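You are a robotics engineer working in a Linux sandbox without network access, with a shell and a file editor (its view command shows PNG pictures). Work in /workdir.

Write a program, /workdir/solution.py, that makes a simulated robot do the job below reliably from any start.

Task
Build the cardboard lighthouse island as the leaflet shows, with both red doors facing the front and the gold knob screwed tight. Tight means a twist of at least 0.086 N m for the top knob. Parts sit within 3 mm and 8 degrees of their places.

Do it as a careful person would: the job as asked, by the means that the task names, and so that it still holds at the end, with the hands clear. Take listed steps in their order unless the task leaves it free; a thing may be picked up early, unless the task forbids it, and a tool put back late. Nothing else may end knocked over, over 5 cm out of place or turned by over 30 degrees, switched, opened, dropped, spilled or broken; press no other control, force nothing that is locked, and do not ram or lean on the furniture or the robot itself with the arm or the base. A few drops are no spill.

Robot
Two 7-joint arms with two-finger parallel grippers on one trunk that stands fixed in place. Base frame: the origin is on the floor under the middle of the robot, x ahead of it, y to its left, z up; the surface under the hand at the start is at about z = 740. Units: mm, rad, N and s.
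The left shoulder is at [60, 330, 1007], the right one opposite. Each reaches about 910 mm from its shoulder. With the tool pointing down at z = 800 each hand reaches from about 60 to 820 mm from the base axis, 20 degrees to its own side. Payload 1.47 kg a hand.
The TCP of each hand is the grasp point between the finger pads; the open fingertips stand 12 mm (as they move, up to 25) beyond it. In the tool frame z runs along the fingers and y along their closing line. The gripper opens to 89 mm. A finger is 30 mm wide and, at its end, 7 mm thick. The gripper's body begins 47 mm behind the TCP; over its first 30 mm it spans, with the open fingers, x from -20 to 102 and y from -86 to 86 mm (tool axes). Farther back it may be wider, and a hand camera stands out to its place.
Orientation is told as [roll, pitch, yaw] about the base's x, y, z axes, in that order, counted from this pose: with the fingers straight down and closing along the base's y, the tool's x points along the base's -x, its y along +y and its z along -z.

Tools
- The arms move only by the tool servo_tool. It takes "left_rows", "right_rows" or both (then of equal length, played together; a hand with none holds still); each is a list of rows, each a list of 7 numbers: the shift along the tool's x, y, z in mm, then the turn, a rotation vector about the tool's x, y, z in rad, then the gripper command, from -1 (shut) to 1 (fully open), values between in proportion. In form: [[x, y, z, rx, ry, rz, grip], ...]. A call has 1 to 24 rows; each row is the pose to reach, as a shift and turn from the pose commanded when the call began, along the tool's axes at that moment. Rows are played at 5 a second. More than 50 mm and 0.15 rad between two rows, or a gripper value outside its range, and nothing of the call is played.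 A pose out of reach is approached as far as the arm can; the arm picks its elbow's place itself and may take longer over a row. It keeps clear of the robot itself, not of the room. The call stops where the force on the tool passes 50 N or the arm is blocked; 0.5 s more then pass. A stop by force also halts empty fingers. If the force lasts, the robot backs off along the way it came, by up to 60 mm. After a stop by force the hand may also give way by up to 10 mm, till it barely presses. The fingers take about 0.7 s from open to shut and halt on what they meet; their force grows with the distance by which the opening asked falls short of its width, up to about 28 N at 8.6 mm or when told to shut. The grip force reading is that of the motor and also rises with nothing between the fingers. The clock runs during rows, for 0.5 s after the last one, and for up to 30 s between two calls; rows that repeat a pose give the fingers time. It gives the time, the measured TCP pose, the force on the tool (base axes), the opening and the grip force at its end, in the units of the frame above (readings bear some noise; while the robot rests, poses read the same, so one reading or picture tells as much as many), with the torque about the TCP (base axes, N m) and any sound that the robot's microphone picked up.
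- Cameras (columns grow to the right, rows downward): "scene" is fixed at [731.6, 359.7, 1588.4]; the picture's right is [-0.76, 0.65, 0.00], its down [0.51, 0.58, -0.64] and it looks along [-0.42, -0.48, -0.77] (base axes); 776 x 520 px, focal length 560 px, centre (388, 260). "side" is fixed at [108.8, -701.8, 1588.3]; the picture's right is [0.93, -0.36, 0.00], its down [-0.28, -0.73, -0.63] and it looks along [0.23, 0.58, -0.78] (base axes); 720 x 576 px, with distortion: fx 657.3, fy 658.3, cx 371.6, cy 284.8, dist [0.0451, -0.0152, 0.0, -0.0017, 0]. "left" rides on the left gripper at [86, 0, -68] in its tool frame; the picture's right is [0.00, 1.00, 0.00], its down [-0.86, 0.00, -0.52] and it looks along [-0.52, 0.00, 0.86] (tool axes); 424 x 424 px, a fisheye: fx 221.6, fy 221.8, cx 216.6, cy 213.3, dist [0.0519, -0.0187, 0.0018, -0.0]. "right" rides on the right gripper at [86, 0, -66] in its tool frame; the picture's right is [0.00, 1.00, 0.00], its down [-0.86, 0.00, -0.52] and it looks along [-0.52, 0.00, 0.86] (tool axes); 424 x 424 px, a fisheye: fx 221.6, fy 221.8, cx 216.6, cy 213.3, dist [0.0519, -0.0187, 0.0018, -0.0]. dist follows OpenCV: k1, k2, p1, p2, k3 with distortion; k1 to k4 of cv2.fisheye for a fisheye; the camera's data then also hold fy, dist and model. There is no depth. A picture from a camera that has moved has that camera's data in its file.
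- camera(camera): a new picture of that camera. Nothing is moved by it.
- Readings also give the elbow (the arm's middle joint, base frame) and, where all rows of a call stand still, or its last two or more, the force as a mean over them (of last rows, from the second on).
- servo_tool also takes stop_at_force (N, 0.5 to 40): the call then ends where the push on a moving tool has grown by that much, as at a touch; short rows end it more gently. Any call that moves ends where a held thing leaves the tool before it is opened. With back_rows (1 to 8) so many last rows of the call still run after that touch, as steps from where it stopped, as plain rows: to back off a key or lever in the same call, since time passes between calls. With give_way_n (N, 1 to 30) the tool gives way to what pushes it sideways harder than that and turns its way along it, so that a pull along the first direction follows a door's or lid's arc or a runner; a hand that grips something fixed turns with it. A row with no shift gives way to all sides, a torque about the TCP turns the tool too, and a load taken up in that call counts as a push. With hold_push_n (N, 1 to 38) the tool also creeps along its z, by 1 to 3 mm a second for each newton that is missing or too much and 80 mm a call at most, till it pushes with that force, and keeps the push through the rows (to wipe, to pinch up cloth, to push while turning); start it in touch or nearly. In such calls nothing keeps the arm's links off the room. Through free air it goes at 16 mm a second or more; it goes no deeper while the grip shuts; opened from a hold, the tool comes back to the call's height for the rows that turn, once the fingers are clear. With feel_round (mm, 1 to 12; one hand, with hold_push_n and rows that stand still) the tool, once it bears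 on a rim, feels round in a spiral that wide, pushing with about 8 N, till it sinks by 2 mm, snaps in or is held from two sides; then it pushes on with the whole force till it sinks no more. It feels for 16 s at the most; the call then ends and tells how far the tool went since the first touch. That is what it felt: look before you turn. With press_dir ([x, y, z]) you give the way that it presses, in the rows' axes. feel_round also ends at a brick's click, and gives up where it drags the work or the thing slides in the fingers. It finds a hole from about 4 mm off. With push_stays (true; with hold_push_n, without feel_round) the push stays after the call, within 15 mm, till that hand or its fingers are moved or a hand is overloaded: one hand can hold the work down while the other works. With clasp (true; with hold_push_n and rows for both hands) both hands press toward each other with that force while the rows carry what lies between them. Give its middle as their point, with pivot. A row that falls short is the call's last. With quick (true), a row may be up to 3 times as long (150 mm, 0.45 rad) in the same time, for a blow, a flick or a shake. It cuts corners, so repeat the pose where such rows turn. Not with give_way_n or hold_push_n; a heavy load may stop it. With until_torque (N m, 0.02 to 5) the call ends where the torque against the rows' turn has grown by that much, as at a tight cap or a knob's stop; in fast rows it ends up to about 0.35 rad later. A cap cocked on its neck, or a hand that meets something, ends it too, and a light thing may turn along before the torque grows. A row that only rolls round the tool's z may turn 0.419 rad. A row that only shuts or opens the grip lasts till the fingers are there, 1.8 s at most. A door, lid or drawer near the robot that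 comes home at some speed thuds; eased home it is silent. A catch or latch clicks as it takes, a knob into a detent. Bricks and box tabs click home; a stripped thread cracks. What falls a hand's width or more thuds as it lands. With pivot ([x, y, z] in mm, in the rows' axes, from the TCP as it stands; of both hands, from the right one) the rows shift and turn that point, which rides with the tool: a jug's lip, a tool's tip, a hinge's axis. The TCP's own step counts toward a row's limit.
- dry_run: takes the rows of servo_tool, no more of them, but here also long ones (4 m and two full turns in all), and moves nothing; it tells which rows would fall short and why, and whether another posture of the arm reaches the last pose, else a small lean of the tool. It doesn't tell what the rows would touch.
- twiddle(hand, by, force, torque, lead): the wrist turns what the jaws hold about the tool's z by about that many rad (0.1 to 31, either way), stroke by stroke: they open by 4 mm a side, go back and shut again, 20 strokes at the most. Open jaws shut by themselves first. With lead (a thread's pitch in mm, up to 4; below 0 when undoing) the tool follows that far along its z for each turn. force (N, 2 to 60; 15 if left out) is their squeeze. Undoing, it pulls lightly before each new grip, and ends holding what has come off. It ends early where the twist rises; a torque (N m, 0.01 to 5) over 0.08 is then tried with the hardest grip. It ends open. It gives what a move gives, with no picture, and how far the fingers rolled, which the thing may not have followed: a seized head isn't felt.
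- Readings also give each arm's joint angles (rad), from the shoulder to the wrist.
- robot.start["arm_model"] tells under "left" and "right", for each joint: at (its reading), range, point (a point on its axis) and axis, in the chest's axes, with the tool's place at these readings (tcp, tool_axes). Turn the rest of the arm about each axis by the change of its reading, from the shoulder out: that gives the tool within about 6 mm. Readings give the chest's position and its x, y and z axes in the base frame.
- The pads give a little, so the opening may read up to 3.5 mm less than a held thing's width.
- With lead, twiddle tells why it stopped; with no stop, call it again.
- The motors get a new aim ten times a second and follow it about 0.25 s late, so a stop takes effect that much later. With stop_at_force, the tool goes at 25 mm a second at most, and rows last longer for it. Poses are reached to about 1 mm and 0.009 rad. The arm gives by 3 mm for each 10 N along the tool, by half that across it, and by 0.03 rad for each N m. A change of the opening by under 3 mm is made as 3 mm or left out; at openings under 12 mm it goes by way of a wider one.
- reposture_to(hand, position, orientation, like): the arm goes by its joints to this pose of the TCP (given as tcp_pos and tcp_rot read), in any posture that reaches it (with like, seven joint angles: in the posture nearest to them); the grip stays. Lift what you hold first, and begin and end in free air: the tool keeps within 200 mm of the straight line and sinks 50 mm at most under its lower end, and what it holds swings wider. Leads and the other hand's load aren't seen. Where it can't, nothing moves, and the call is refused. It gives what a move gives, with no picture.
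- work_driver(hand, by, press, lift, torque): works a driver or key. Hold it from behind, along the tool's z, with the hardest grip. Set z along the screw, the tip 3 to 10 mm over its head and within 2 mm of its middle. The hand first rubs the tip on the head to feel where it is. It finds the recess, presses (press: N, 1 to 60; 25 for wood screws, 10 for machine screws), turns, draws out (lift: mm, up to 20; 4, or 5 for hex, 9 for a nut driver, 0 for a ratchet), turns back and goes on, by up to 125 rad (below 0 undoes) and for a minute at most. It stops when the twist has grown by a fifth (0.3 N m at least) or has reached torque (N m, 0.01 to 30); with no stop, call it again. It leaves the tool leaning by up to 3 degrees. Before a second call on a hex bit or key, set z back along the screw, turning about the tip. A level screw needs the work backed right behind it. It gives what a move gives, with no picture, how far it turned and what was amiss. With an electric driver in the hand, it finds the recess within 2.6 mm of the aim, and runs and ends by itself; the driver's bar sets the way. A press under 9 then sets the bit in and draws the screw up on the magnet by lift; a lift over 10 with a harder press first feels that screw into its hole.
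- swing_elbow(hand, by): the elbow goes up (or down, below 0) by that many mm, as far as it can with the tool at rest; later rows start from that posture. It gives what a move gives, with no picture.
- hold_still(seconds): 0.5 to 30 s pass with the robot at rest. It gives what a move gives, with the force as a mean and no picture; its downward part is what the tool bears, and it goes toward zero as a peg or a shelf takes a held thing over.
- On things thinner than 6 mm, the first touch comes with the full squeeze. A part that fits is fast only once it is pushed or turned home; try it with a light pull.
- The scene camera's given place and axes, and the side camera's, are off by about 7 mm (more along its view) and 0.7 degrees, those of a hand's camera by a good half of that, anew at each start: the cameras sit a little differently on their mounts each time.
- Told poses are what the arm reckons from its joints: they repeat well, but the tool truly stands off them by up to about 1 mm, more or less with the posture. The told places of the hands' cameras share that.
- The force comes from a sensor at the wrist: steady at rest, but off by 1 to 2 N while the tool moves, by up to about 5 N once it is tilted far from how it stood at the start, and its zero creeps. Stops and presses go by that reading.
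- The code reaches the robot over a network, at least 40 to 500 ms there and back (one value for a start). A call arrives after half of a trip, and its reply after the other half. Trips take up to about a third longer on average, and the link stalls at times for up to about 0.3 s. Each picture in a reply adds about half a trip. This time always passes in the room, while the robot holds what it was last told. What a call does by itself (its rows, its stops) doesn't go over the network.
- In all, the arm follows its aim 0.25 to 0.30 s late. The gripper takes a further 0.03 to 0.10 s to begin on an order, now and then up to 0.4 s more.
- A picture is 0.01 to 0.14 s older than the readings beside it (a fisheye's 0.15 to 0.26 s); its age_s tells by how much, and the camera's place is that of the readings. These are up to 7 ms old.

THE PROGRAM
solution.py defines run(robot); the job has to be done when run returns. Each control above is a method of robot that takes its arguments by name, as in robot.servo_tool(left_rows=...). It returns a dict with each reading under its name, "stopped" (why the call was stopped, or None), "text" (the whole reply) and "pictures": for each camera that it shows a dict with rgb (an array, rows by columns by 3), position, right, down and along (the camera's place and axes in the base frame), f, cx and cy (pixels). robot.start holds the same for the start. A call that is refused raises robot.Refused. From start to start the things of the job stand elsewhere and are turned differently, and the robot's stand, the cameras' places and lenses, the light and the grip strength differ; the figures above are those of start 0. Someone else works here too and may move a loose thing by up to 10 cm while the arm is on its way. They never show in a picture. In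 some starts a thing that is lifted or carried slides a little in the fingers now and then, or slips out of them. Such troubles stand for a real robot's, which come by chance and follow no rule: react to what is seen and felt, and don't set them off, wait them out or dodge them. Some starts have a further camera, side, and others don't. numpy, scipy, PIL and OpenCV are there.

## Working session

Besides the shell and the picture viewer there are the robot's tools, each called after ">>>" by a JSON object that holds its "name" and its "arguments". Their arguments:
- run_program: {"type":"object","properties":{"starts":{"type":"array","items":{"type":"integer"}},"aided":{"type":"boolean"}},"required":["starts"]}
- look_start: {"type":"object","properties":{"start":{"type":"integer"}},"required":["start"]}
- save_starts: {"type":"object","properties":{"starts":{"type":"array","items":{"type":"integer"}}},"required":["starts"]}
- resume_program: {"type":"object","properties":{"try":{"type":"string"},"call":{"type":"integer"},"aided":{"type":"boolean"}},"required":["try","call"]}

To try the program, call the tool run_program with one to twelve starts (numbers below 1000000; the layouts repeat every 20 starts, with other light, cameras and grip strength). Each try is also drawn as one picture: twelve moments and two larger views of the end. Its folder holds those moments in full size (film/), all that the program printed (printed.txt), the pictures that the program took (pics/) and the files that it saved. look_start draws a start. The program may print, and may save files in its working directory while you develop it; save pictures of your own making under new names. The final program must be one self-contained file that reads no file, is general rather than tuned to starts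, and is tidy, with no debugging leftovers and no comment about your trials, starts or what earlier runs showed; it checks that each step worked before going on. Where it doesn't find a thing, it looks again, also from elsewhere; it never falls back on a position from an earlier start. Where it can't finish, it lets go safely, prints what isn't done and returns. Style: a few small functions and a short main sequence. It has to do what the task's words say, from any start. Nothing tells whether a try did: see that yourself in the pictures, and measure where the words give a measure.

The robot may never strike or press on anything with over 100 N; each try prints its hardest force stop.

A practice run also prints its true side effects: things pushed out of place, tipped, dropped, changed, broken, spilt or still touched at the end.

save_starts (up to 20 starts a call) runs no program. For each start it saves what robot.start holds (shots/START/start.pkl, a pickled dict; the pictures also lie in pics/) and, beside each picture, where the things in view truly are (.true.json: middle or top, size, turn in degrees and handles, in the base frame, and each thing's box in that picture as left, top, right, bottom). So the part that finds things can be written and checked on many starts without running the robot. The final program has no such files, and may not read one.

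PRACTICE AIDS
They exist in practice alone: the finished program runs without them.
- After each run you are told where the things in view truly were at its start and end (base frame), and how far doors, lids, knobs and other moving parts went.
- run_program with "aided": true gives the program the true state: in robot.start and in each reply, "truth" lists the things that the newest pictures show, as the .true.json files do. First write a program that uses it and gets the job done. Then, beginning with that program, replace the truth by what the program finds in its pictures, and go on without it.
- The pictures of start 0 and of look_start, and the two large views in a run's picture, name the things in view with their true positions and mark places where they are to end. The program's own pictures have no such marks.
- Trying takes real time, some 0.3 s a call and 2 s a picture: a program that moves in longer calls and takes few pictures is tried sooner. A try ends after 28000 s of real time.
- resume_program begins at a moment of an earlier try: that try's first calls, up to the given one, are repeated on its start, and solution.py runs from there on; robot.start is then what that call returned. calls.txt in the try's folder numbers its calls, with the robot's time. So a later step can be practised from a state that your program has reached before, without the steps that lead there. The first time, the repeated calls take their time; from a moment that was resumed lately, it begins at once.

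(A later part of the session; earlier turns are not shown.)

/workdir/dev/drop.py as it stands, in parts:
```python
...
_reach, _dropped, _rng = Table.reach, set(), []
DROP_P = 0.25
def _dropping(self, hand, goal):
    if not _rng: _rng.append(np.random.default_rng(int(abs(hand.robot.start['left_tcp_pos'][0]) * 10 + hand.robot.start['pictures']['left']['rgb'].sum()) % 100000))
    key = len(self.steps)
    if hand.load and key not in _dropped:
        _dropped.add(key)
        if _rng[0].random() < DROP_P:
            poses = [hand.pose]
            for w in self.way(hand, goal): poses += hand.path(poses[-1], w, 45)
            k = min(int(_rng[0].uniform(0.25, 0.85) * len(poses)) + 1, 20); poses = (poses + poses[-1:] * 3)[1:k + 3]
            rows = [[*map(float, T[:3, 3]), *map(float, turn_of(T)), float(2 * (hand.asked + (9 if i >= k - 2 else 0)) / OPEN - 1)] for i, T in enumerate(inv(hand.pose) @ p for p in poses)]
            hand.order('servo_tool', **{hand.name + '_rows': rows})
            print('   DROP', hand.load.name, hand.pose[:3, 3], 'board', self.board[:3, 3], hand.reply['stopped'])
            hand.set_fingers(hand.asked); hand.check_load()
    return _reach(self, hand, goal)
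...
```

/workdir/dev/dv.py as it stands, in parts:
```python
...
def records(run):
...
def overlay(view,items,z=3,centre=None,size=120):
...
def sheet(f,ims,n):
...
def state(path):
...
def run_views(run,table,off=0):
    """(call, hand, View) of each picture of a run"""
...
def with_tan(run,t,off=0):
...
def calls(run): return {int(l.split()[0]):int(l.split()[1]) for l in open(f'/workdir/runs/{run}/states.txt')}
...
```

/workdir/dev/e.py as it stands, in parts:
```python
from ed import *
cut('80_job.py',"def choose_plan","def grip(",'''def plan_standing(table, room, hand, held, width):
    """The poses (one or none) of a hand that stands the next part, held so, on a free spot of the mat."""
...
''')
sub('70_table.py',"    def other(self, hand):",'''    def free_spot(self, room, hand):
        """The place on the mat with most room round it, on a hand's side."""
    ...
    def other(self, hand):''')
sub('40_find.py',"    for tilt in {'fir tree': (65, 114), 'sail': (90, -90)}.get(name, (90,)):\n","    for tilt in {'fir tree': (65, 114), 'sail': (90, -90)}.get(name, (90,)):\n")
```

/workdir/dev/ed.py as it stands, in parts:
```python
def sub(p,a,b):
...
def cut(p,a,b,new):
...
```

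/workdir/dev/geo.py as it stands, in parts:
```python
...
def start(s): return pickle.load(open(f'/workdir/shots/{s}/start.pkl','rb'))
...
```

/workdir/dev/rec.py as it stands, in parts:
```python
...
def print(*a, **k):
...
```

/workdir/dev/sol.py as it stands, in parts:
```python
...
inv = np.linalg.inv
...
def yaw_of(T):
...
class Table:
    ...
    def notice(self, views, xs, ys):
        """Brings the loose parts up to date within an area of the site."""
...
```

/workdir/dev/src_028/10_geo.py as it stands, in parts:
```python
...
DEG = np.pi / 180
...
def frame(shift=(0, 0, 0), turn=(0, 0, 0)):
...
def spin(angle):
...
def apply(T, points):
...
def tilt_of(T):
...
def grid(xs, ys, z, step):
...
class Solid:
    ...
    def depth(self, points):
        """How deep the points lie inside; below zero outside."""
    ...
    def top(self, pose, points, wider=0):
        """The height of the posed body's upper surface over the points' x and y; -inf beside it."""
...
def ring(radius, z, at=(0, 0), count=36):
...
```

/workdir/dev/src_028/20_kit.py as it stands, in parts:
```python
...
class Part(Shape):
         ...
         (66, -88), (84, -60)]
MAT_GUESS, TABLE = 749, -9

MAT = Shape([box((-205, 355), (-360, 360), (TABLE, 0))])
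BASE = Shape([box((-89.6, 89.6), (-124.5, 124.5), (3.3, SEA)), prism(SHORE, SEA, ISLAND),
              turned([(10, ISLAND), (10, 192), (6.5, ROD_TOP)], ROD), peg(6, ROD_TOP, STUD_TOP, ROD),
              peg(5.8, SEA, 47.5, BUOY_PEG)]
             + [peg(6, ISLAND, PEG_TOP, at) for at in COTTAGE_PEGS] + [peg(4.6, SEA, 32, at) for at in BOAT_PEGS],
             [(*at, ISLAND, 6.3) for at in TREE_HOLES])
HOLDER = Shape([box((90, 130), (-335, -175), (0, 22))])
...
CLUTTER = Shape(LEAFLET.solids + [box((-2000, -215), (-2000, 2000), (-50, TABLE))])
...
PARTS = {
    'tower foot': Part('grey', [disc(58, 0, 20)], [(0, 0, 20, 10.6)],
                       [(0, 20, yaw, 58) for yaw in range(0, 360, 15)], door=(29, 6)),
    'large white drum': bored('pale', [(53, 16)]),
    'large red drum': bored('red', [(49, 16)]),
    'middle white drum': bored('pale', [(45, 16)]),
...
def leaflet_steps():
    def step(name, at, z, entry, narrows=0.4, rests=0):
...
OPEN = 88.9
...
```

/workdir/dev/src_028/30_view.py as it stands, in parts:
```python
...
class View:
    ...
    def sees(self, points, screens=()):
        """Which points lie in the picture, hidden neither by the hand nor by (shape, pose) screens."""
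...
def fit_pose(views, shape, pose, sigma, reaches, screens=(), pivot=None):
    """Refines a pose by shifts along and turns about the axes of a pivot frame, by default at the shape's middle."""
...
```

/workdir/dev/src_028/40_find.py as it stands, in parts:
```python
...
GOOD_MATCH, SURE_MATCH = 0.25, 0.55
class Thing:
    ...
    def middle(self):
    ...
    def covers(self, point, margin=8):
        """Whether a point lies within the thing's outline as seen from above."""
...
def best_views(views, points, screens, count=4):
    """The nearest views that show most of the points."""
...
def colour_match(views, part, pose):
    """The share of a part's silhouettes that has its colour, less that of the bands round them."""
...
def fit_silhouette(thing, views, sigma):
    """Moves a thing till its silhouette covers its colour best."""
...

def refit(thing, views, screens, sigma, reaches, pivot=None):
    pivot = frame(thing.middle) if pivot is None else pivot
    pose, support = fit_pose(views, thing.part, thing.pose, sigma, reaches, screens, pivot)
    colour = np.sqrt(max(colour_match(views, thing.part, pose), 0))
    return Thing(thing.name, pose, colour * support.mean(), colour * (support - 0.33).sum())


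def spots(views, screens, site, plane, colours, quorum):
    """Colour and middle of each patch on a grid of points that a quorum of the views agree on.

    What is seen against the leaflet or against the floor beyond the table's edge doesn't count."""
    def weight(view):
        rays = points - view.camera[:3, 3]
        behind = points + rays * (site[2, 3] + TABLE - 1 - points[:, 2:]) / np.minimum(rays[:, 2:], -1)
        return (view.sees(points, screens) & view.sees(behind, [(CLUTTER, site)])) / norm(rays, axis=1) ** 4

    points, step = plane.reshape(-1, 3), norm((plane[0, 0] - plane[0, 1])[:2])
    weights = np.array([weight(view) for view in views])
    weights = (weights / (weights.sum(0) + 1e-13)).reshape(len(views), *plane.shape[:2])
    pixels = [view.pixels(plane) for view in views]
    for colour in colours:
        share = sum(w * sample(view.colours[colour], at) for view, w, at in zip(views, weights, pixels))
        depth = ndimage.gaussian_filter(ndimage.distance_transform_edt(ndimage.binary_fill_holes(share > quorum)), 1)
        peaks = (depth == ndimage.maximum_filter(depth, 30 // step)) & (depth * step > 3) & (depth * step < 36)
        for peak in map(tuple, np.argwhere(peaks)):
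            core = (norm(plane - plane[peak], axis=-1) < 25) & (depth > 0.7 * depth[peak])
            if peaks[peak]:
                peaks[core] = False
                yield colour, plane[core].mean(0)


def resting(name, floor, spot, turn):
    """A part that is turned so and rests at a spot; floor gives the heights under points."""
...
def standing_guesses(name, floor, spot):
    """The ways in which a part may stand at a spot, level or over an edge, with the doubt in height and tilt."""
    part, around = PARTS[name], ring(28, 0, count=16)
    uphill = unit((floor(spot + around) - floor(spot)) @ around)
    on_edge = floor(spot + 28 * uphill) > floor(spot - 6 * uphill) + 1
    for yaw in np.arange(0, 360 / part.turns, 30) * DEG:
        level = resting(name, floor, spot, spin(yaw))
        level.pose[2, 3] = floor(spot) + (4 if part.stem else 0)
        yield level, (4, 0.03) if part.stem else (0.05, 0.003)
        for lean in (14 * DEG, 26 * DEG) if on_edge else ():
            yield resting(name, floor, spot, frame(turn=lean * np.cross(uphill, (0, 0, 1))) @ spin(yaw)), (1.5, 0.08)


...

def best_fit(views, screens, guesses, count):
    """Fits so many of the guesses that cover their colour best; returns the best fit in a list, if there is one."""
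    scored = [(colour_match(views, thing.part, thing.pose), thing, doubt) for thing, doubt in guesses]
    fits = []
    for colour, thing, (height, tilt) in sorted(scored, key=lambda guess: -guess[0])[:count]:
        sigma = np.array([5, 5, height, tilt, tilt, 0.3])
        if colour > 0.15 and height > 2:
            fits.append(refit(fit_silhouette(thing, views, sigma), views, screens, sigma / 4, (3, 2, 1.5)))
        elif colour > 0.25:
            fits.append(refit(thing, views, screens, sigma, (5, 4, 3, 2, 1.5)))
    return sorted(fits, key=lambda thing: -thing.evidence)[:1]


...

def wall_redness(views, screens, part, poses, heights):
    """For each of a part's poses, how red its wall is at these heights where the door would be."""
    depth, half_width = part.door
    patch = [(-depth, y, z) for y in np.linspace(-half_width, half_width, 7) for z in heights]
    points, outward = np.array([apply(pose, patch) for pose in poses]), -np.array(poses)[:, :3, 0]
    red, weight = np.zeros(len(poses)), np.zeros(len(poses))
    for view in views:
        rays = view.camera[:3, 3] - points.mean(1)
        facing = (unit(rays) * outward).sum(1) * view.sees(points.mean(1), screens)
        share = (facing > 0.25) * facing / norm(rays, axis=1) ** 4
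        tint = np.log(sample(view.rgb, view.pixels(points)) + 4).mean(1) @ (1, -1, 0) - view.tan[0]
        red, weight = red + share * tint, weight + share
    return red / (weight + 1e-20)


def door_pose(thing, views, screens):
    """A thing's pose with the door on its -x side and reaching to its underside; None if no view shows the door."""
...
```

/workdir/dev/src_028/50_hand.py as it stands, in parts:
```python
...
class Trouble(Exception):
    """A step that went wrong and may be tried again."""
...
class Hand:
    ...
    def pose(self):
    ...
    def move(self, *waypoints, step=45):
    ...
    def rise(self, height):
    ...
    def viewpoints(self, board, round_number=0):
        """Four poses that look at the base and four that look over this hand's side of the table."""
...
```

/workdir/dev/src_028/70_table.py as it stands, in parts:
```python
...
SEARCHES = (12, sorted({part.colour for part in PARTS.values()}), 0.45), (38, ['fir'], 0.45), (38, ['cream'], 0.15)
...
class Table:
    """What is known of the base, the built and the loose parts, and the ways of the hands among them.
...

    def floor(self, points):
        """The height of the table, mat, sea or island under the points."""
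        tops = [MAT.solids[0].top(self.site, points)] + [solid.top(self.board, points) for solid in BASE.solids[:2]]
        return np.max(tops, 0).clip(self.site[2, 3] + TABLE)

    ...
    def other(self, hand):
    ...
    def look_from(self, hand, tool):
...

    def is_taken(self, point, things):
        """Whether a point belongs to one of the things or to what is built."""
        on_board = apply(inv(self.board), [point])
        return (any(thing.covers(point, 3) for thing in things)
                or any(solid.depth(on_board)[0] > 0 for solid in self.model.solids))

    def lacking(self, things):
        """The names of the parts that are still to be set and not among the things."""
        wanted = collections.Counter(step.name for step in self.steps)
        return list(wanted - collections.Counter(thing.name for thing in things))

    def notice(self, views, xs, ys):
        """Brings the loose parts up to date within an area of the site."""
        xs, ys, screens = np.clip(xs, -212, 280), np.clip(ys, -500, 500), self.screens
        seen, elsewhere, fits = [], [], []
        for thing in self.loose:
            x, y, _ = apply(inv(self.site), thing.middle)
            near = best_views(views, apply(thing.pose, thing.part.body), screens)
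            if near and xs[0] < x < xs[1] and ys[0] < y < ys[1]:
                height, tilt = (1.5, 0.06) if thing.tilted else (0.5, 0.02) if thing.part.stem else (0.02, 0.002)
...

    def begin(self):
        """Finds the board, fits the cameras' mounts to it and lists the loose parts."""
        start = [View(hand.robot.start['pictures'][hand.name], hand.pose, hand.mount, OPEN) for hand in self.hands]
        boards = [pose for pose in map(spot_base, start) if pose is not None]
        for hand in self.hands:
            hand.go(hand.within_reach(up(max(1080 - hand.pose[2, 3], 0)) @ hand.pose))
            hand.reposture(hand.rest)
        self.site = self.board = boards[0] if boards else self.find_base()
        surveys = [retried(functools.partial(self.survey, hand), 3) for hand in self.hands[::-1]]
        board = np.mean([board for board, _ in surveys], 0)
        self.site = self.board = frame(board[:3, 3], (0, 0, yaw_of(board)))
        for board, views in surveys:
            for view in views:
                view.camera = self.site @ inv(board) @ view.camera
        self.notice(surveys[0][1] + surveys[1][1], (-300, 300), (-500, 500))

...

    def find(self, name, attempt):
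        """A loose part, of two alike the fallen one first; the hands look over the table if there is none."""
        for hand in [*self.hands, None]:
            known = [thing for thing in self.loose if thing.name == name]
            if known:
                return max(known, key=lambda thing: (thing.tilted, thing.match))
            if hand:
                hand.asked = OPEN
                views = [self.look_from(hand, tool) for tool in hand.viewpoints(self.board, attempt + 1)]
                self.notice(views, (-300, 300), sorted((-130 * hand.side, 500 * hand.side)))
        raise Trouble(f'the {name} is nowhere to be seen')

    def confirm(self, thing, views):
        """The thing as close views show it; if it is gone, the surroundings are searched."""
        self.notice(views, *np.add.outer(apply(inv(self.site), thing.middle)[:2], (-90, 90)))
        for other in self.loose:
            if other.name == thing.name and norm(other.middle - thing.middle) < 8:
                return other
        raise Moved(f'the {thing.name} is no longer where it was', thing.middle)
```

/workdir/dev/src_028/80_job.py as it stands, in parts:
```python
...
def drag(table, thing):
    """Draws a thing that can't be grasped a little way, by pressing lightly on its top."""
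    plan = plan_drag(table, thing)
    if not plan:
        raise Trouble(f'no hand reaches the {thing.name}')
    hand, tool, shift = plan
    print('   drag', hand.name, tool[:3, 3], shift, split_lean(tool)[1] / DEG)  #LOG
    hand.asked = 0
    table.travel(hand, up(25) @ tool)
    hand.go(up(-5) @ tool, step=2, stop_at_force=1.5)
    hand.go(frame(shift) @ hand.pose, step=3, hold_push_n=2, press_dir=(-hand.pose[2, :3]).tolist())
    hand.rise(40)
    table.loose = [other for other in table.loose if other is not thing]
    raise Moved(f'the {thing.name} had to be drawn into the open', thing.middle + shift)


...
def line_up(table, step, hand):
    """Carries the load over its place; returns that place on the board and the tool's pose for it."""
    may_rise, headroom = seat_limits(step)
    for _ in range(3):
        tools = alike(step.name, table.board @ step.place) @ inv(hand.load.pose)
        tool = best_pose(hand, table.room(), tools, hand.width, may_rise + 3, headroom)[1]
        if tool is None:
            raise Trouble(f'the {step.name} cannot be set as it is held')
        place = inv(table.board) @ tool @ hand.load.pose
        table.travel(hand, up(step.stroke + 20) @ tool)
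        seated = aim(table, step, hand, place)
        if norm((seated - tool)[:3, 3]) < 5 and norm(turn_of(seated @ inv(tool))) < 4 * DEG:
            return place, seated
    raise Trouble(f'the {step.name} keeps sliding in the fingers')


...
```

```bash
cd /workdir/dev; python3 - <<'E'
from ed import *
cut('40_find.py','def best_fit(','def wall_redness','''def is_steady(thing, floor):
    """Whether a thing neither floats nor sinks in, and has its middle over where it touches the floor."""
    points = apply(thing.pose, thing.part.points)
    gaps = points[:, 2] - floor(points, -2)
    touching = cv2.convexHull(np.float32(points[gaps < gaps.min() + 2.5, :2]))
    return abs(gaps.min()) < 3 and cv2.pointPolygonTest(touching, thing.middle[:2].tolist(), True) > -2.5


def best_fit(views, screens, floor, guesses, count):
    """Fits so many of the guesses that cover their colour best; returns the best fit in a list, if there is one."""
    scored = [(colour_match(views, thing.part, thing.pose), thing, doubt) for thing, doubt in guesses]
    fits = []
    for colour, thing, (height, tilt) in sorted(scored, key=lambda guess: -guess[0])[:count]:
        sigma = np.array([5, 5, height, tilt, tilt, 0.3])
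        if colour > 0.15:
            fits.append(refit(fit_silhouette(thing, views, sigma), views, screens, sigma / 4, (3, 2, 1.5)))
        if colour > 0.25 and height < 2:
            fits.append(refit(thing, views, screens, sigma, (5, 4, 3, 2, 1.5)))
    for thing in fits:
        if tilt_of(thing.pose) > 10 * DEG:
            thing.evidence *= 0.8 if is_steady(thing, floor) else 0.4
    return sorted(fits, key=lambda thing: -thing.evidence)[:1]


def identify(views, screens, floor, spot, names, lost):
    """Fits of the named parts at a spot; if none of them stands there plainly, the lost ones may have fallen."""
    views, fits = best_views(views, ring(15, spot[2], spot, 8), screens), []
    best = functools.partial(best_fit, views, screens, floor)
    for name in names if views else ():
        fits += best(standing_guesses(name, floor, spot), 3)
    for name in lost if views and all(thing.match < SURE_MATCH for thing in fits) else ():
        for rough in best(fallen_guesses(name, floor, spot), 3) if name in names else ():
            fits += [rough] + best(fallen_guesses(name, floor, rough.middle), 12)
            fits += best(standing_guesses(name, floor, rough.middle), 3)
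    return fits


''')
sub('70_table.py','''    def floor(self, points):
        """The height of the table, mat, sea or island under the points."""
        tops = [MAT.solids[0].top(self.site, points)] + [solid.top(self.board, points) for solid in BASE.solids[:2]]
        return np.max(tops, 0).clip(self.site[2, 3] + TABLE)''','''    def floor(self, points, wider=0):
        """The height of the table, mat, sea or island under the points."""
        levels = (MAT.solids[0], self.site), (BASE.solids[0], self.board), (BASE.solids[1], self.board)
        return np.max([solid.top(pose, points, wider) for solid, pose in levels], 0).clip(self.site[2, 3] + TABLE)''')
E
cat ed.py; python3 build.py; export OMP_NUM_THREADS=1 OPENBLAS_NUM_THREADS=1; timeout 570 python3 t23.py c $(cd ../runs; ls -d 028* 027_start6[19] 025_start4[15])
```

```text
def sub(p,a,b):
    p='/workdir/dev/src/'+p; s=open(p).read(); assert s.count(a)==1,(p,a,s.count(a)); open(p,'w').write(s.replace(a,b))
def cut(p,a,b,new):
    p='/workdir/dev/src/'+p; s=open(p).read(); i=s.index(a); j=s.index(b,i) if b else len(s); open(p,'w').write(s[:i]+new+s[j:])
1785 lines
025_start41 10  [4s]
025_start45 20  [28s]
027_start61 19  [20s]
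027_start69 18 sail@478:0.36(0.46)/t2/d7 [12s]
028_start80 20  [11s]
028_start81 20 tower roof@331:0.61(0.72)/t176/d6 sail@653:0.37(0.50)/t1/d8 [14s]
028_start86 20 sail@368:0.36(0.51)/t1/d11 [13s]
028_start93 20  [19s]
028_start95 18 sail@456:0.30(0.51)/t2/d3 [23s]
028_start97 20 sail@362:0.32(0.47)/t0/d4 [13s]
028_start98 14  [10s]
028_start99 19  [14s]
```

```bash
cd /workdir/dev; cat > t24.py <<'E'
from dv import *
import sol
sol.print=lambda *a,**k:None
ims=[]
for run,k in (('028_start81',11),('028_start81',6),('028_start86',6),('027_start69',6)):
    C=calls(run); t,=state(f'{run}/state_20.pkl'); V=with_tan(run,t); t,=state(f'{run}/state_{k}.pkl'); name=t.steps[0].name; t.holder=t.site
    th=[x for x in t.loose if x.name==name][0]; vs=[v for i,m,v in V if i>C[k]][:2 if th.part.stem else 1]
    ref=refit(th,vs,t.screens,[2,2,.3,.01,.01,.05],(4,3,2,1.5)); t.loose.remove(th)
    print('##',run,name,ref.match,ref.evidence,ref.middle,yaw_of(ref.pose)/DEG)
    bf=sol.best_fit
    def spy(views,screens,floor,guesses,count):
        g=list(guesses); r=bf(views,screens,floor,g,count)
        for x in r:
            if x.name==name: print('  ',len(views),len(g),g[0][0].middle,'->',f'{x.match:.2f} {x.evidence:.1f}',x.middle,round(tilt_of(x.pose)/DEG),round(yaw_of(x.pose)/DEG),is_steady(x,floor))
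        return r
    sol.best_fit=spy; t.notice(vs,*np.add.outer(apply(inv(t.site),th.middle)[:2],(-90,90))); sol.best_fit=bf
    x=[x for x in t.loose if x.name==name][0]
    ims+=[overlay(v,[(x.part,x.pose)],2,x.middle,170) for v in vs]
sheet('/workdir/v/a.png',ims,4)
E
python3 t24.py
```

```text
## 028_start81 tower roof 0.7194235198430371 52.16606678167613 [639.65  86.05 749.9 ] 171.8699783559326
   1 1 [637.02  85.67 755.73] -> 0.61 94.5 [639.92  85.76 755.72] 0 -3 True
## 028_start81 sail 0.49769967112986974 70.07821977173498 [ 725.02 -423.87  799.32] -1.755652474694113
   2 12 [ 717.26 -417.89  797.48] -> 0.37 32.1 [ 720.17 -423.47  793.05] 1 2 False
   2 288 [ 717.26 -417.89  787.1 ] -> 0.18 -4.4 [ 713.28 -410.97  779.5 ] 25 180 False
   2 288 [ 713.28 -410.97  787.1 ] -> 0.28 4.3 [ 712.37 -410.75  779.3 ] 25 171 False
   2 12 [ 713.28 -410.97  797.48] -> 0.13 -21.0 [ 720.93 -411.89  792.35] 3 176 False
## 028_start86 sail 0.5120545070492195 79.41754825012765 [ 725.26 -374.48  798.61] -2.2310222952102903
   2 12 [ 717.17 -369.53  797.51] -> 0.36 24.7 [ 718.15 -373.92  790.65] 2 -6 False
   2 288 [ 717.17 -369.53  787.13] -> 0.26 2.7 [ 714.34 -361.65  778.27] 24 166 False
   2 288 [ 714.34 -361.65  787.13] -> 0.20 -4.0 [ 717.65 -361.89  782.41] 148 -4 True
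   2 12 [ 714.34 -361.65  797.51] -> 0.12 -25.7 [ 721.34 -363.04  793.43] 1 178 False
## 027_start69 sail 0.45608824338452236 63.418819266374626 [ 574.12 -473.46  797.73] -4.664089987759003
   1 288 [ 486.17 -560.08  778.18] -> 0.10 -4.4 [ 487.07 -562.49  744.12] 83 164 False
   1 288 [ 487.07 -562.49  778.18] -> 0.11 -4.0 [ 484.48 -560.59  741.94] 90 -19 False
   2 36 [ 486.22 -519.58  788.56] -> 0.08 -8.3 [ 484.89 -510.11  785.75] 23 -65 False
   2 288 [ 486.22 -519.58  787.18] -> 0.10 -8.6 [ 486.91 -520.6   761.7 ] 87 70 False
   2 288 [ 486.91 -520.6   787.18] -> 0.14 -6.7 [ 486.07 -513.57  763.32] 39 95 False
   2 36 [ 486.91 -520.6   788.56] -> 0.08 -8.2 [ 485.31 -510.29  785.33] 24 -63 False
   2 12 [ 489.75 -497.59  797.56] -> 0.09 -23.0 [ 491.83 -497.25  794.81] 1 -86 False
   2 288 [ 489.75 -497.59  787.18] -> 0.12 -12.0 [ 491.54 -497.52  795.32] 36 -84 False
   2 288 [ 491.54 -497.52  787.18] -> 0.11 -10.1 [ 491.15 -500.    774.71] 152 -53 False
   2 12 [ 491.54 -497.52  797.56] -> 0.09 -23.3 [ 491.72 -495.96  796.28] 1 -84 False
   2 12 [ 562.08 -559.6   788.56] -> 0.12 -29.8 [ 560.98 -563.51  789.2 ] 5 178 False
   2 288 [ 562.08 -559.6   778.18] -> 0.16 -6.1 [ 556.14 -558.57  765.7 ] 167 -1 False
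   2 288 [ 556.14 -558.57  778.18] -> 0.19 -3.1 [ 554.36 -562.69  766.97] 166 -2 False
   2 12 [ 556.14 -558.57  788.56] -> 0.11 -28.4 [ 560.44 -564.38  788.8 ] 1 180 False
   2 12 [ 567.24 -468.96  797.56] -> 0.36 23.0 [ 569.52 -474.52  792.08] 1 -1 False
   2 288 [ 567.24 -468.96  787.18] -> 0.25 1.5 [ 561.64 -459.01  778.54] 24 154 False
   2 288 [ 561.64 -459.01  787.18] -> 0.27 5.3 [ 561.86 -459.13  780.22] 24 173 False
   2 12 [ 561.64 -459.01  797.56] -> 0.12 -22.1 [ 570.56 -461.26  791.71] 2 170 False
```

View /workdir/v/a.png

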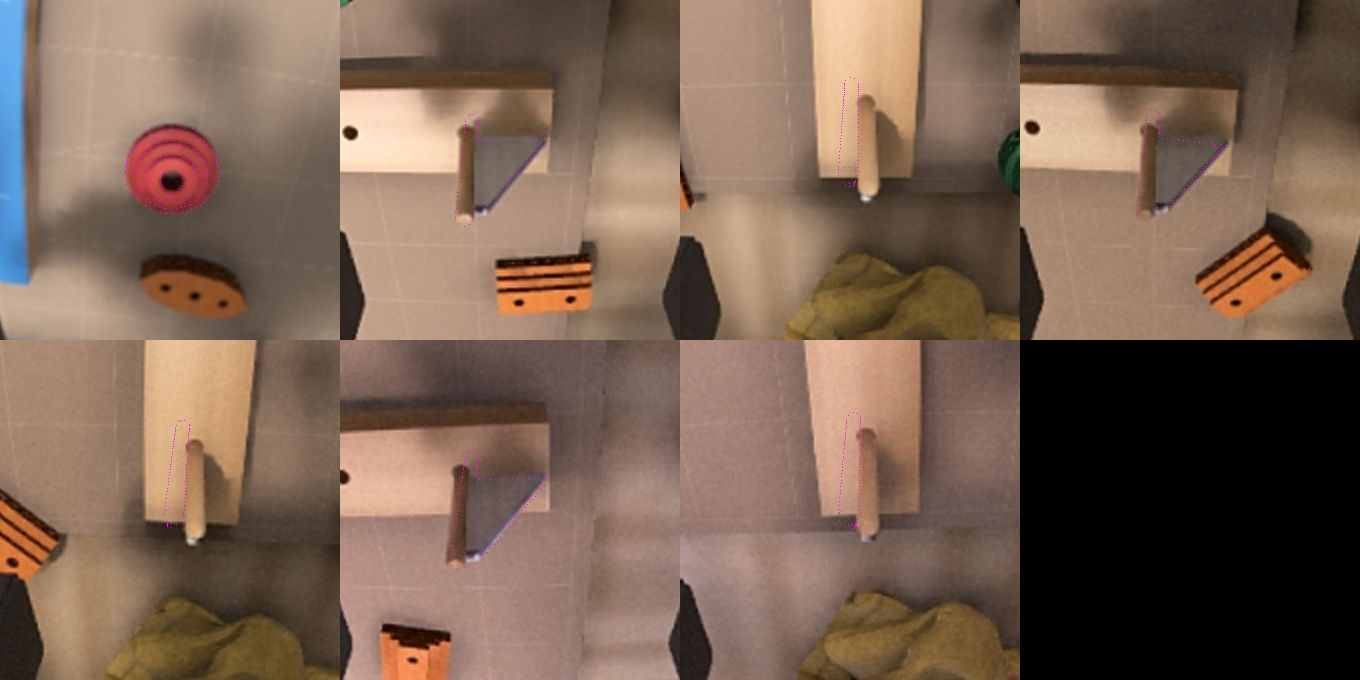

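```bash
cd /workdir/dev; python3 - <<'E'
from dv import *
for run in sorted(glob.glob('/workdir/runs/02[78]_*')):
    run=run.split('/')[-1]
    try: t,=state(f'{run}/state_20.pkl')
    except Exception as e: continue
    V=[v for i,m,v in run_views(run,t) if i<=60]
    vs=best_views(V,apply(t.site,HOLDER.corners),[])
    p,s=fit_pose(vs,HOLDER,t.site,[3,3,.3,.002,.002,.03],(4,3,2,1.5),[(x.part,x.pose) for x in t.loose if x.part.stem])
    print(run,len(vs),round(s.mean(),2),apply(inv(t.site)@p,HOLDER.middle),[(x.name[:4],(inv(t.site)@x.pose)[:3,3].round(1).tolist(),round(yaw_of(x.pose)/DEG) if x.name=='sail' else '') for x in t.loose if x.part.stem and abs((inv(t.site)@x.pose)[0,3]-110)<5])
E
```

```text
027_start61 4 0.84 [ 110.69 -254.81   10.83] [('sail', [109.1, -300.4, 5.7], 2)]
027_start62 4 0.89 [ 109.84 -255.36   11.02] [('fir ', [110.1, -195.1, 6.5], ''), ('sail', [108.7, -300.6, 6.1], 2)]
027_start63 4 0.84 [ 110.19 -254.88   11.28] [('sail', [108.5, -301.1, 5.0], 2)]
027_start64 4 0.83 [ 110.81 -255.38   11.99] [('sail', [109.2, -300.3, 7.1], 1)]
027_start66 4 0.87 [ 110.62 -255.39   12.01] [('sail', [109.7, -300.7, 5.4], 3)]
027_start67 4 0.85 [ 110.47 -254.76   11.41] [('fir ', [110.2, -249.8, 5.5], ''), ('sail', [109.4, -300.6, 4.9], 3)]
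027_start68 4 0.86 [ 110.27 -255.02   11.83] [('fir ', [112.0, -159.4, 0.8], ''), ('sail', [108.9, -301.5, 5.1], 3)]
027_start69 4 0.78 [ 111.02 -253.96   11.15] [('fir ', [110.1, -194.8, 5.8], ''), ('sail', [108.7, -300.1, 5.1], 3)]
027_start71 4 0.86 [ 109.83 -255.14   11.7 ] [('sail', [108.1, -301.7, 4.5], 3)]
027_start74 4 0.76 [ 111.21 -255.14   11.66] [('fir ', [110.3, -194.7, 5.9], ''), ('sail', [108.6, -300.7, 5.6], 3)]
027_start77 4 0.81 [ 109.84 -254.83   10.48] [('fir ', [110.2, -194.7, 6.6], ''), ('sail', [109.5, -299.4, 5.3], 3)]
028_start80 4 0.75 [ 110.13 -254.69   11.34] [('fir ', [110.1, -195.8, 6.4], ''), ('sail', [109.4, -301.0, 6.0], 2)]
028_start81 4 0.88 [ 109.84 -255.46   11.74] [('sail', [109.4, -300.2, 6.8], 1)]
028_start86 4 0.88 [ 110.5  -255.51   11.8 ] [('sail', [108.7, -300.5, 5.7], 2)]
028_start93 4 0.85 [ 110.41 -254.6    11.79] [('sail', [108.7, -302.0, 5.7], 3)]
028_start95 4 0.87 [ 109.7  -255.75   10.68] [('sail', [109.9, -300.6, 6.0], 2)]
028_start97 4 0.79 [ 110.44 -255.23   11.31] [('fir ', [110.0, -195.2, 6.4], ''), ('sail', [109.3, -300.8, 6.3], 2)]
028_start98 4 0.82 [ 110.43 -255.93   12.52] [('fir ', [110.2, -194.7, 6.3], ''), ('sail', [109.7, -300.5, 5.7], 2)]
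028_start99 4 0.87 [ 109.73 -255.32   10.44] [('fir ', [110.3, -195.1, 6.4], ''), ('sail', [109.0, -301.6, 5.4], 2)]
```

```bash
cd /workdir/dev; python3 - <<'E'
from ed import *
sub('20_kit.py',"MAT_GUESS, TABLE = 749, -9","MAT_GUESS, TABLE, HOLDER_BOTTOM = 749, -9, 6")
sub('40_find.py','''    """The ways in which a part may stand at a spot, level or over an edge, with the doubt in height and tilt."""''','''    """The ways a part may stand at a spot, level, in the holder or over an edge, with the doubt in height and tilt."""''')
sub('40_find.py','''        level = resting(name, floor, spot, spin(yaw))
        level.pose[2, 3] = floor(spot) + (4 if part.stem else 0)
        yield level, (4, 0.03) if part.stem else (0.05, 0.003)
''','''        for raised in (0, HOLDER_BOTTOM) if part.stem else (0,):
            level = resting(name, floor, spot, spin(yaw))
            level.pose[2, 3] = floor(spot) + raised
            yield level, (0.5, 0.03) if part.stem else (0.05, 0.003)
''')
sub('40_find.py','''def refit(thing, views, screens, sigma, reaches, pivot=None):
''','''def refit(thing, views, screens, sigma, reaches, pivot=None, least_colour=0):
''')
sub('40_find.py',"max(colour_match(views, thing.part, pose), 0))","max(colour_match(views, thing.part, pose), least_colour))")
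sub('40_find.py','''def spots(views, screens, site, plane, colours, quorum):''','''def spots(views, screens, backdrops, table_height, plane, colours, quorum):''')
sub('40_find.py',"What is seen against the leaflet or against the floor beyond the table's edge doesn't count.","What is seen against one of the backdrops doesn't count.")
sub('40_find.py',"(site[2, 3] + TABLE - 1 - points[:, 2:])","(table_height - 1 - points[:, 2:])")
sub('40_find.py',"view.sees(behind, [(CLUTTER, site)])","view.sees(behind, backdrops)")
cut('70_table.py','    def is_taken(','    def lacking','''    def clashes(self, thing, others):
        """Whether a thing would be where one of the others is or where something is built."""
        points = apply(inv(self.board) @ thing.pose, np.vstack([thing.part.body, thing.part.middle]))
        return (any(other.covers(thing.middle, 3) for other in others)
                or any(solid.depth(points).max() > 3.5 for solid in self.model.solids))

''')
cut('70_table.py','    def notice(','    def begin','''    def fits_in(self, views, xs, ys, seen, elsewhere):
        """Fits of the parts that aren't seen to the patches of their colours within an area of the site."""
        built = [(PARTS[step.name], self.board @ step.place) for step in leaflet_steps()[:-len(self.steps)]]
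        backdrops, lost = [(CLUTTER, self.site)] + built, self.lacking(seen + elsewhere)
        for height, colours, quorum in SEARCHES:
            missing = [name for name in self.lacking(seen) if PARTS[name].height >= height]
            colours = [colour for colour in colours if any(PARTS[name].colour == colour for name in missing)]
            plane = apply(self.site, grid(xs, ys, 0, 3))
            plane[..., 2] = self.floor(plane) + height
            for colour, spot in spots(views, self.screens, backdrops, self.site[2, 3] + TABLE, plane, colours, quorum):
                if not any(thing.covers(spot) for thing in seen + elsewhere):
                    names = [name for name in missing if PARTS[name].colour == colour]
                    yield from identify(views, self.screens, self.floor, spot, names, lost)

    def notice(self, views, xs, ys):
        """Brings the loose parts up to date within an area of the site."""
        xs, ys, screens = np.clip(xs, -212, 280), np.clip(ys, -500, 500), self.screens
        seen, elsewhere, fits = [], [], []
        for thing in self.loose:
            x, y, _ = apply(inv(self.site), thing.middle)
            near = best_views(views, apply(thing.pose, thing.part.body), screens)
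            if near and xs[0] < x < xs[1] and ys[0] < y < ys[1]:
                height, tilt = (1.5, 0.06) if thing.tilted else (0.5, 0.02) if thing.part.stem else (0.02, 0.002)
                again = refit(thing, near, screens, [2, 2, height, tilt, tilt, 0.05], (4, 3, 2, 1.5), least_colour=0.3)
                print(f'      again {thing.name} {thing.match:.2f}>{again.match:.2f}', again.middle - thing.middle)  #LOG
                (seen if again.match > max(0.7 * thing.match, GOOD_MATCH) else fits).append(again)
            else:
                elsewhere.append(thing)
        lost = self.lacking(seen + elsewhere)
        fits += self.fits_in(views, xs, ys, seen, elsewhere)
        for thing in sorted(fits, key=lambda thing: -thing.evidence * (1 + (thing.name in lost))):
            if thing.match > GOOD_MATCH and thing.name in self.lacking(seen) and not self.clashes(thing, seen + elsewhere):
                seen.append(thing)
                if thing.part.door:
                    showing = [view for view in views if colour_match([view], thing.part, thing.pose) > 0.3]
                    turned = door_pose(thing, showing, screens)
                    thing.pose = thing.pose if turned is None else turned
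                print(f'      new {thing.name} {thing.match:.2f}', thing.middle, round(tilt_of(thing.pose) / DEG))  #LOG
        self.loose = seen + elsewhere

    def forget(self, thing):
        self.loose = [other for other in self.loose if other is not thing]

''')
cut('70_table.py','    def find(self, name','    def confirm','''    def find(self, name, attempt):
        """A loose part, of two alike the fallen one first; the hands look over the table if there is none."""
        for hand in self.hands if all(thing.name != name for thing in self.loose) else ():
            hand.asked = OPEN
            views = [self.look_from(hand, tool) for tool in hand.viewpoints(self.board, attempt + 1)]
            self.notice(views, (-300, 300), sorted((-130 * hand.side, 500 * hand.side)))
        known = [thing for thing in self.loose if thing.name == name]
        if not known:
            raise Trouble(f'the {name} is nowhere to be seen')
        return max(known, key=lambda thing: thing.match * (1.5 if thing.tilted else 1))

''')
sub('80_job.py','''    if not plan:
        raise Trouble(f'no hand reaches the {thing.name}')
''','''    if not plan:
        table.forget(thing)
        raise Trouble(f'no hand reaches the {thing.name}')
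''')
sub('80_job.py',"hold_push_n=2,","hold_push_n=4,")
sub('80_job.py','''    hand.rise(40)
    table.loose = [other for other in table.loose if other is not thing]
''','''    hand.rise(40)
    table.forget(thing)
''')
sub('80_job.py','''    table.loose = [other for other in table.loose if other is not thing]
    hand.move(frame(outward''','''    table.forget(thing)
    hand.move(frame(outward''')
sub('80_job.py',"may_rise + 3, headroom)[1]","may_rise + 3, headroom - 12)[1]")
E
python3 build.py; export OMP_NUM_THREADS=1 OPENBLAS_NUM_THREADS=1; timeout 250 python3 t23.py c $(cd ../runs; ls -d 028* 027_start6[19]);  timeout 320 python3 t23.py s $(cd ../runs; ls -d 028*)
```

```text
1794 lines
027_start61 19  [23s]
027_start69 18  [13s]
028_start80 20  [12s]
028_start81 20 tower roof@331:0.61(0.72)/t176/d6 [15s]
028_start86 20  [14s]
028_start93 20  [18s]
028_start95 18  [24s]
028_start97 20  [14s]
028_start98 14  [10s]
028_start99 19  [15s]
028_start80 lacking []  [62s]
028_start81 lacking [] small red drum:0.77/t24/d1 [53s]
028_start86 lacking []  [60s]
028_start93 lacking [] cottage roof:0.48/t14/d1 fir tree:0.53/t115/d3 [81s]
028_start95 lacking [] fir tree:0.57/t72/d2 small red drum:0.77/t29/d2 [58s]
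028_start97 lacking [] cottage roof:0.66/t19/d0 [83s]
028_start98 lacking [] small red drum:0.81/t21/d1 [68s]
028_start99 lacking [] lantern drum:0.70/t29/d2 [70s]
```

```bash
cd /workdir/dev; export OMP_NUM_THREADS=1 OPENBLAS_NUM_THREADS=1; (timeout 560 python3 t14.py d1 start61 start62 start63 start64 start66 start67 024_ 025_ > /tmp/d1.txt 2>&1 & timeout 560 python3 t14.py d2 start68 start69 start71 start74 start77 start78 > /tmp/d2.txt 2>&1; wait); cat /tmp/d1.txt /tmp/d2.txt | cut -c1-200
```

```text
027_start61_177 middle red drum | [('middle red drum', 0.77, [535.0, 46.0, 757.0], 2)] 2
027_start61_221 small white drum | [('small white drum', 0.52, [607.0, 83.0, 757.0], 0)] 3
027_start61_373 gold knob | [('gold knob', 0.36, [472.0, -164.0, 762.0], 120)] 3
027_start61_552 boat | [('boat', 0.62, [595.0, -111.0, 789.0], 0)] 3
027_start61_671 fir tree | [('fir tree', 0.56, [640.0, -256.0, 763.0], 114)] 11
027_start61_696 fir tree | [('fir tree', 0.61, [449.0, -132.0, 764.0], 114)] 19
027_start61_94 large white drum | [('large white drum', 0.65, [639.0, 169.0, 757.0], 0)] 2
027_start62_158 middle white drum | [('middle white drum', 0.73, [515.0, 4.0, 789.0], 0)] 3
027_start62_279 lantern drum | [('lantern drum', 0.66, [516.0, 6.0, 791.0], 0)] 3
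027_start62_337 gold knob | [] 3
027_start62_91 large white drum | [('large white drum', 0.71, [539.0, 148.0, 765.0], 15)] 7
027_start63_208 middle red drum | [('middle red drum', 0.75, [455.0, 43.0, 789.0], 1)] 2
027_start63_366 gold knob | [('gold knob', 0.77, [450.0, 0.0, 791.0], 72)] 2
027_start63_94 large white drum | [('large white drum', 0.73, [488.0, 202.0, 757.0], 0)] 3
027_start64_71 tower foot | [('tower foot', 0.68, [525.0, 91.0, 791.0], 0), ('sail', 0.26, [426.0, -50.0, 819.0], 2)] 2
027_start66_111 large white drum | [('large white drum', 0.7, [648.0, 185.0, 757.0], 0)] 2
027_start66_208 small white drum | [('small white drum', 0.66, [601.0, 143.0, 757.0], 0)] 2
027_start66_291 lantern drum | [('lantern drum', 0.65, [587.0, -155.0, 779.0], 0)] 1
027_start67_322 buoy | [('buoy', 0.74, [341.0, 8.0, 760.0], 0)] 1
027_start67_360 boat | [('boat', 0.68, [460.0, -131.0, 777.0], 0)] 2
027_start67_457 fir tree | [('fir tree', 0.39, [524.0, -126.0, 798.0], 25)] 9
027_start68_146 large red drum | [('large red drum', 0.73, [431.0, 25.0, 789.0], 0)] 2
027_start68_212 middle red drum | [('middle red drum', 0.67, [415.0, 118.0, 777.0], 0)] 3
027_start68_311 gallery disc | [('gallery disc', 0.64, [441.0, 129.0, 772.0], 46)] 3
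027_start68_646 lantern drum | [('lantern drum', 0.68, [442.0, -28.0, 791.0], 0)] 1
027_start68_783 cottage | [('cottage', 0.57, [496.0, -48.0, 798.0], 90)] 5
027_start68_95 large white drum | [('large white drum', 0.7, [496.0, 153.0, 757.0], 0)] 4
027_start69_192 middle red drum | [('middle red drum', 0.83, [384.0, -10.0, 766.0], 32)] 3
027_start69_233 small white drum | [('small white drum', 0.72, [524.0, 27.0, 757.0], 0)] 3
027_start69_363 gold knob | [('gold knob', 0.72, [448.0, -107.0, 793.0], 0)] 3
027_start69_504 cottage roof | [('cottage roof', 0.66, [458.0, -337.0, 756.0], 0)] 2
027_start69_579 chimney pot | [('chimney pot', 0.67, [457.0, -84.0, 789.0], 0)] 1
027_start69_71 tower foot | [('tower foot', 0.76, [433.0, 31.0, 759.0], 0)] 1
027_start71_203 small white drum | [('small white drum', 0.46, [429.0, 346.0, 757.0], 0)] 3
027_start71_297 lantern drum | [('lantern drum', 0.62, [484.0, 46.0, 791.0], 0)] 1
027_start71_351 gold knob | [('gold knob', 0.72, [450.0, 107.0, 793.0], 67)] 5
027_start71_459 cottage | [('cottage', 0.74, [424.0, -122.0, 761.0], 0)] 2
027_start71_537 cottage roof | [('cottage roof', 0.52, [332.0, -260.0, 756.0], 0)] 5
027_start71_641 chimney pot | [('chimney pot', 0.41, [611.0, 106.0, 761.0], 32)] 3
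027_start71_73 tower foot | [('tower foot', 0.66, [446.0, 219.0, 759.0], 0)] 2
027_start74_176 middle red drum | [('middle red drum', 0.74, [490.0, 95.0, 769.0], 92)] 3
027_start74_92 large white drum | [('large white drum', 0.7, [611.0, 128.0, 757.0], 0)] 2
027_start77_182 small white drum | [('small white drum', 0.75, [552.0, 174.0, 757.0], 0)] 2
027_start77_244 gallery disc | [('gallery disc', 0.73, [402.0, 237.0, 755.0], 0)] 1
027_start77_327 gold knob | [('gold knob', 0.61, [407.0, -20.0, 762.0], 7)] 2
027_start77_390 buoy | [('buoy', 0.66, [398.0, 89.0, 761.0], 0)] 2
027_start77_469 sail | [('sail', 0.49, [460.0, -170.0, 762.0], 69)] 4
```

```bash
cd /workdir/dev; python3 - <<'E'
from ed import *
sub('70_table.py','''            if thing.match > GOOD_MATCH and thing.name in self.lacking(seen) and not self.clashes(thing, seen + elsewhere):
''','''            likely = thing.match > (GOOD_MATCH if thing.name in lost else SURE_MATCH)
            if likely and thing.name in self.lacking(seen) and not self.clashes(thing, seen + elsewhere):
''')
from dv import *
keys=[records(r)[0][2]['left_tcp_pos']+records(r)[0][2]['right_tcp_pos'] for r in ('028_start98','028_start97')]
print(keys,[records(r)[0][2]['left_tcp_pos'] for r in ('027_start77','027_start78')])
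open('plain.py','w').write(f"""_plain = {keys}
_dr = Table.reach
Table.reach = lambda self, hand, goal: (_reach if hand.robot.start['left_tcp_pos'] + hand.robot.start['right_tcp_pos'] in _plain else _dr)(self, hand, goal)
""")
E
python3 build.py drop.py plain.py
```

```text
[[378.7, 101.0, 1064.9, 434.9, -229.1, 1096.3], [420.1, 193.5, 1058.0, 450.9, -104.7, 1039.5]] [[461.6, 289.2, 1017.1], [426.0, 180.3, 1049.7]]
1820 lines
```

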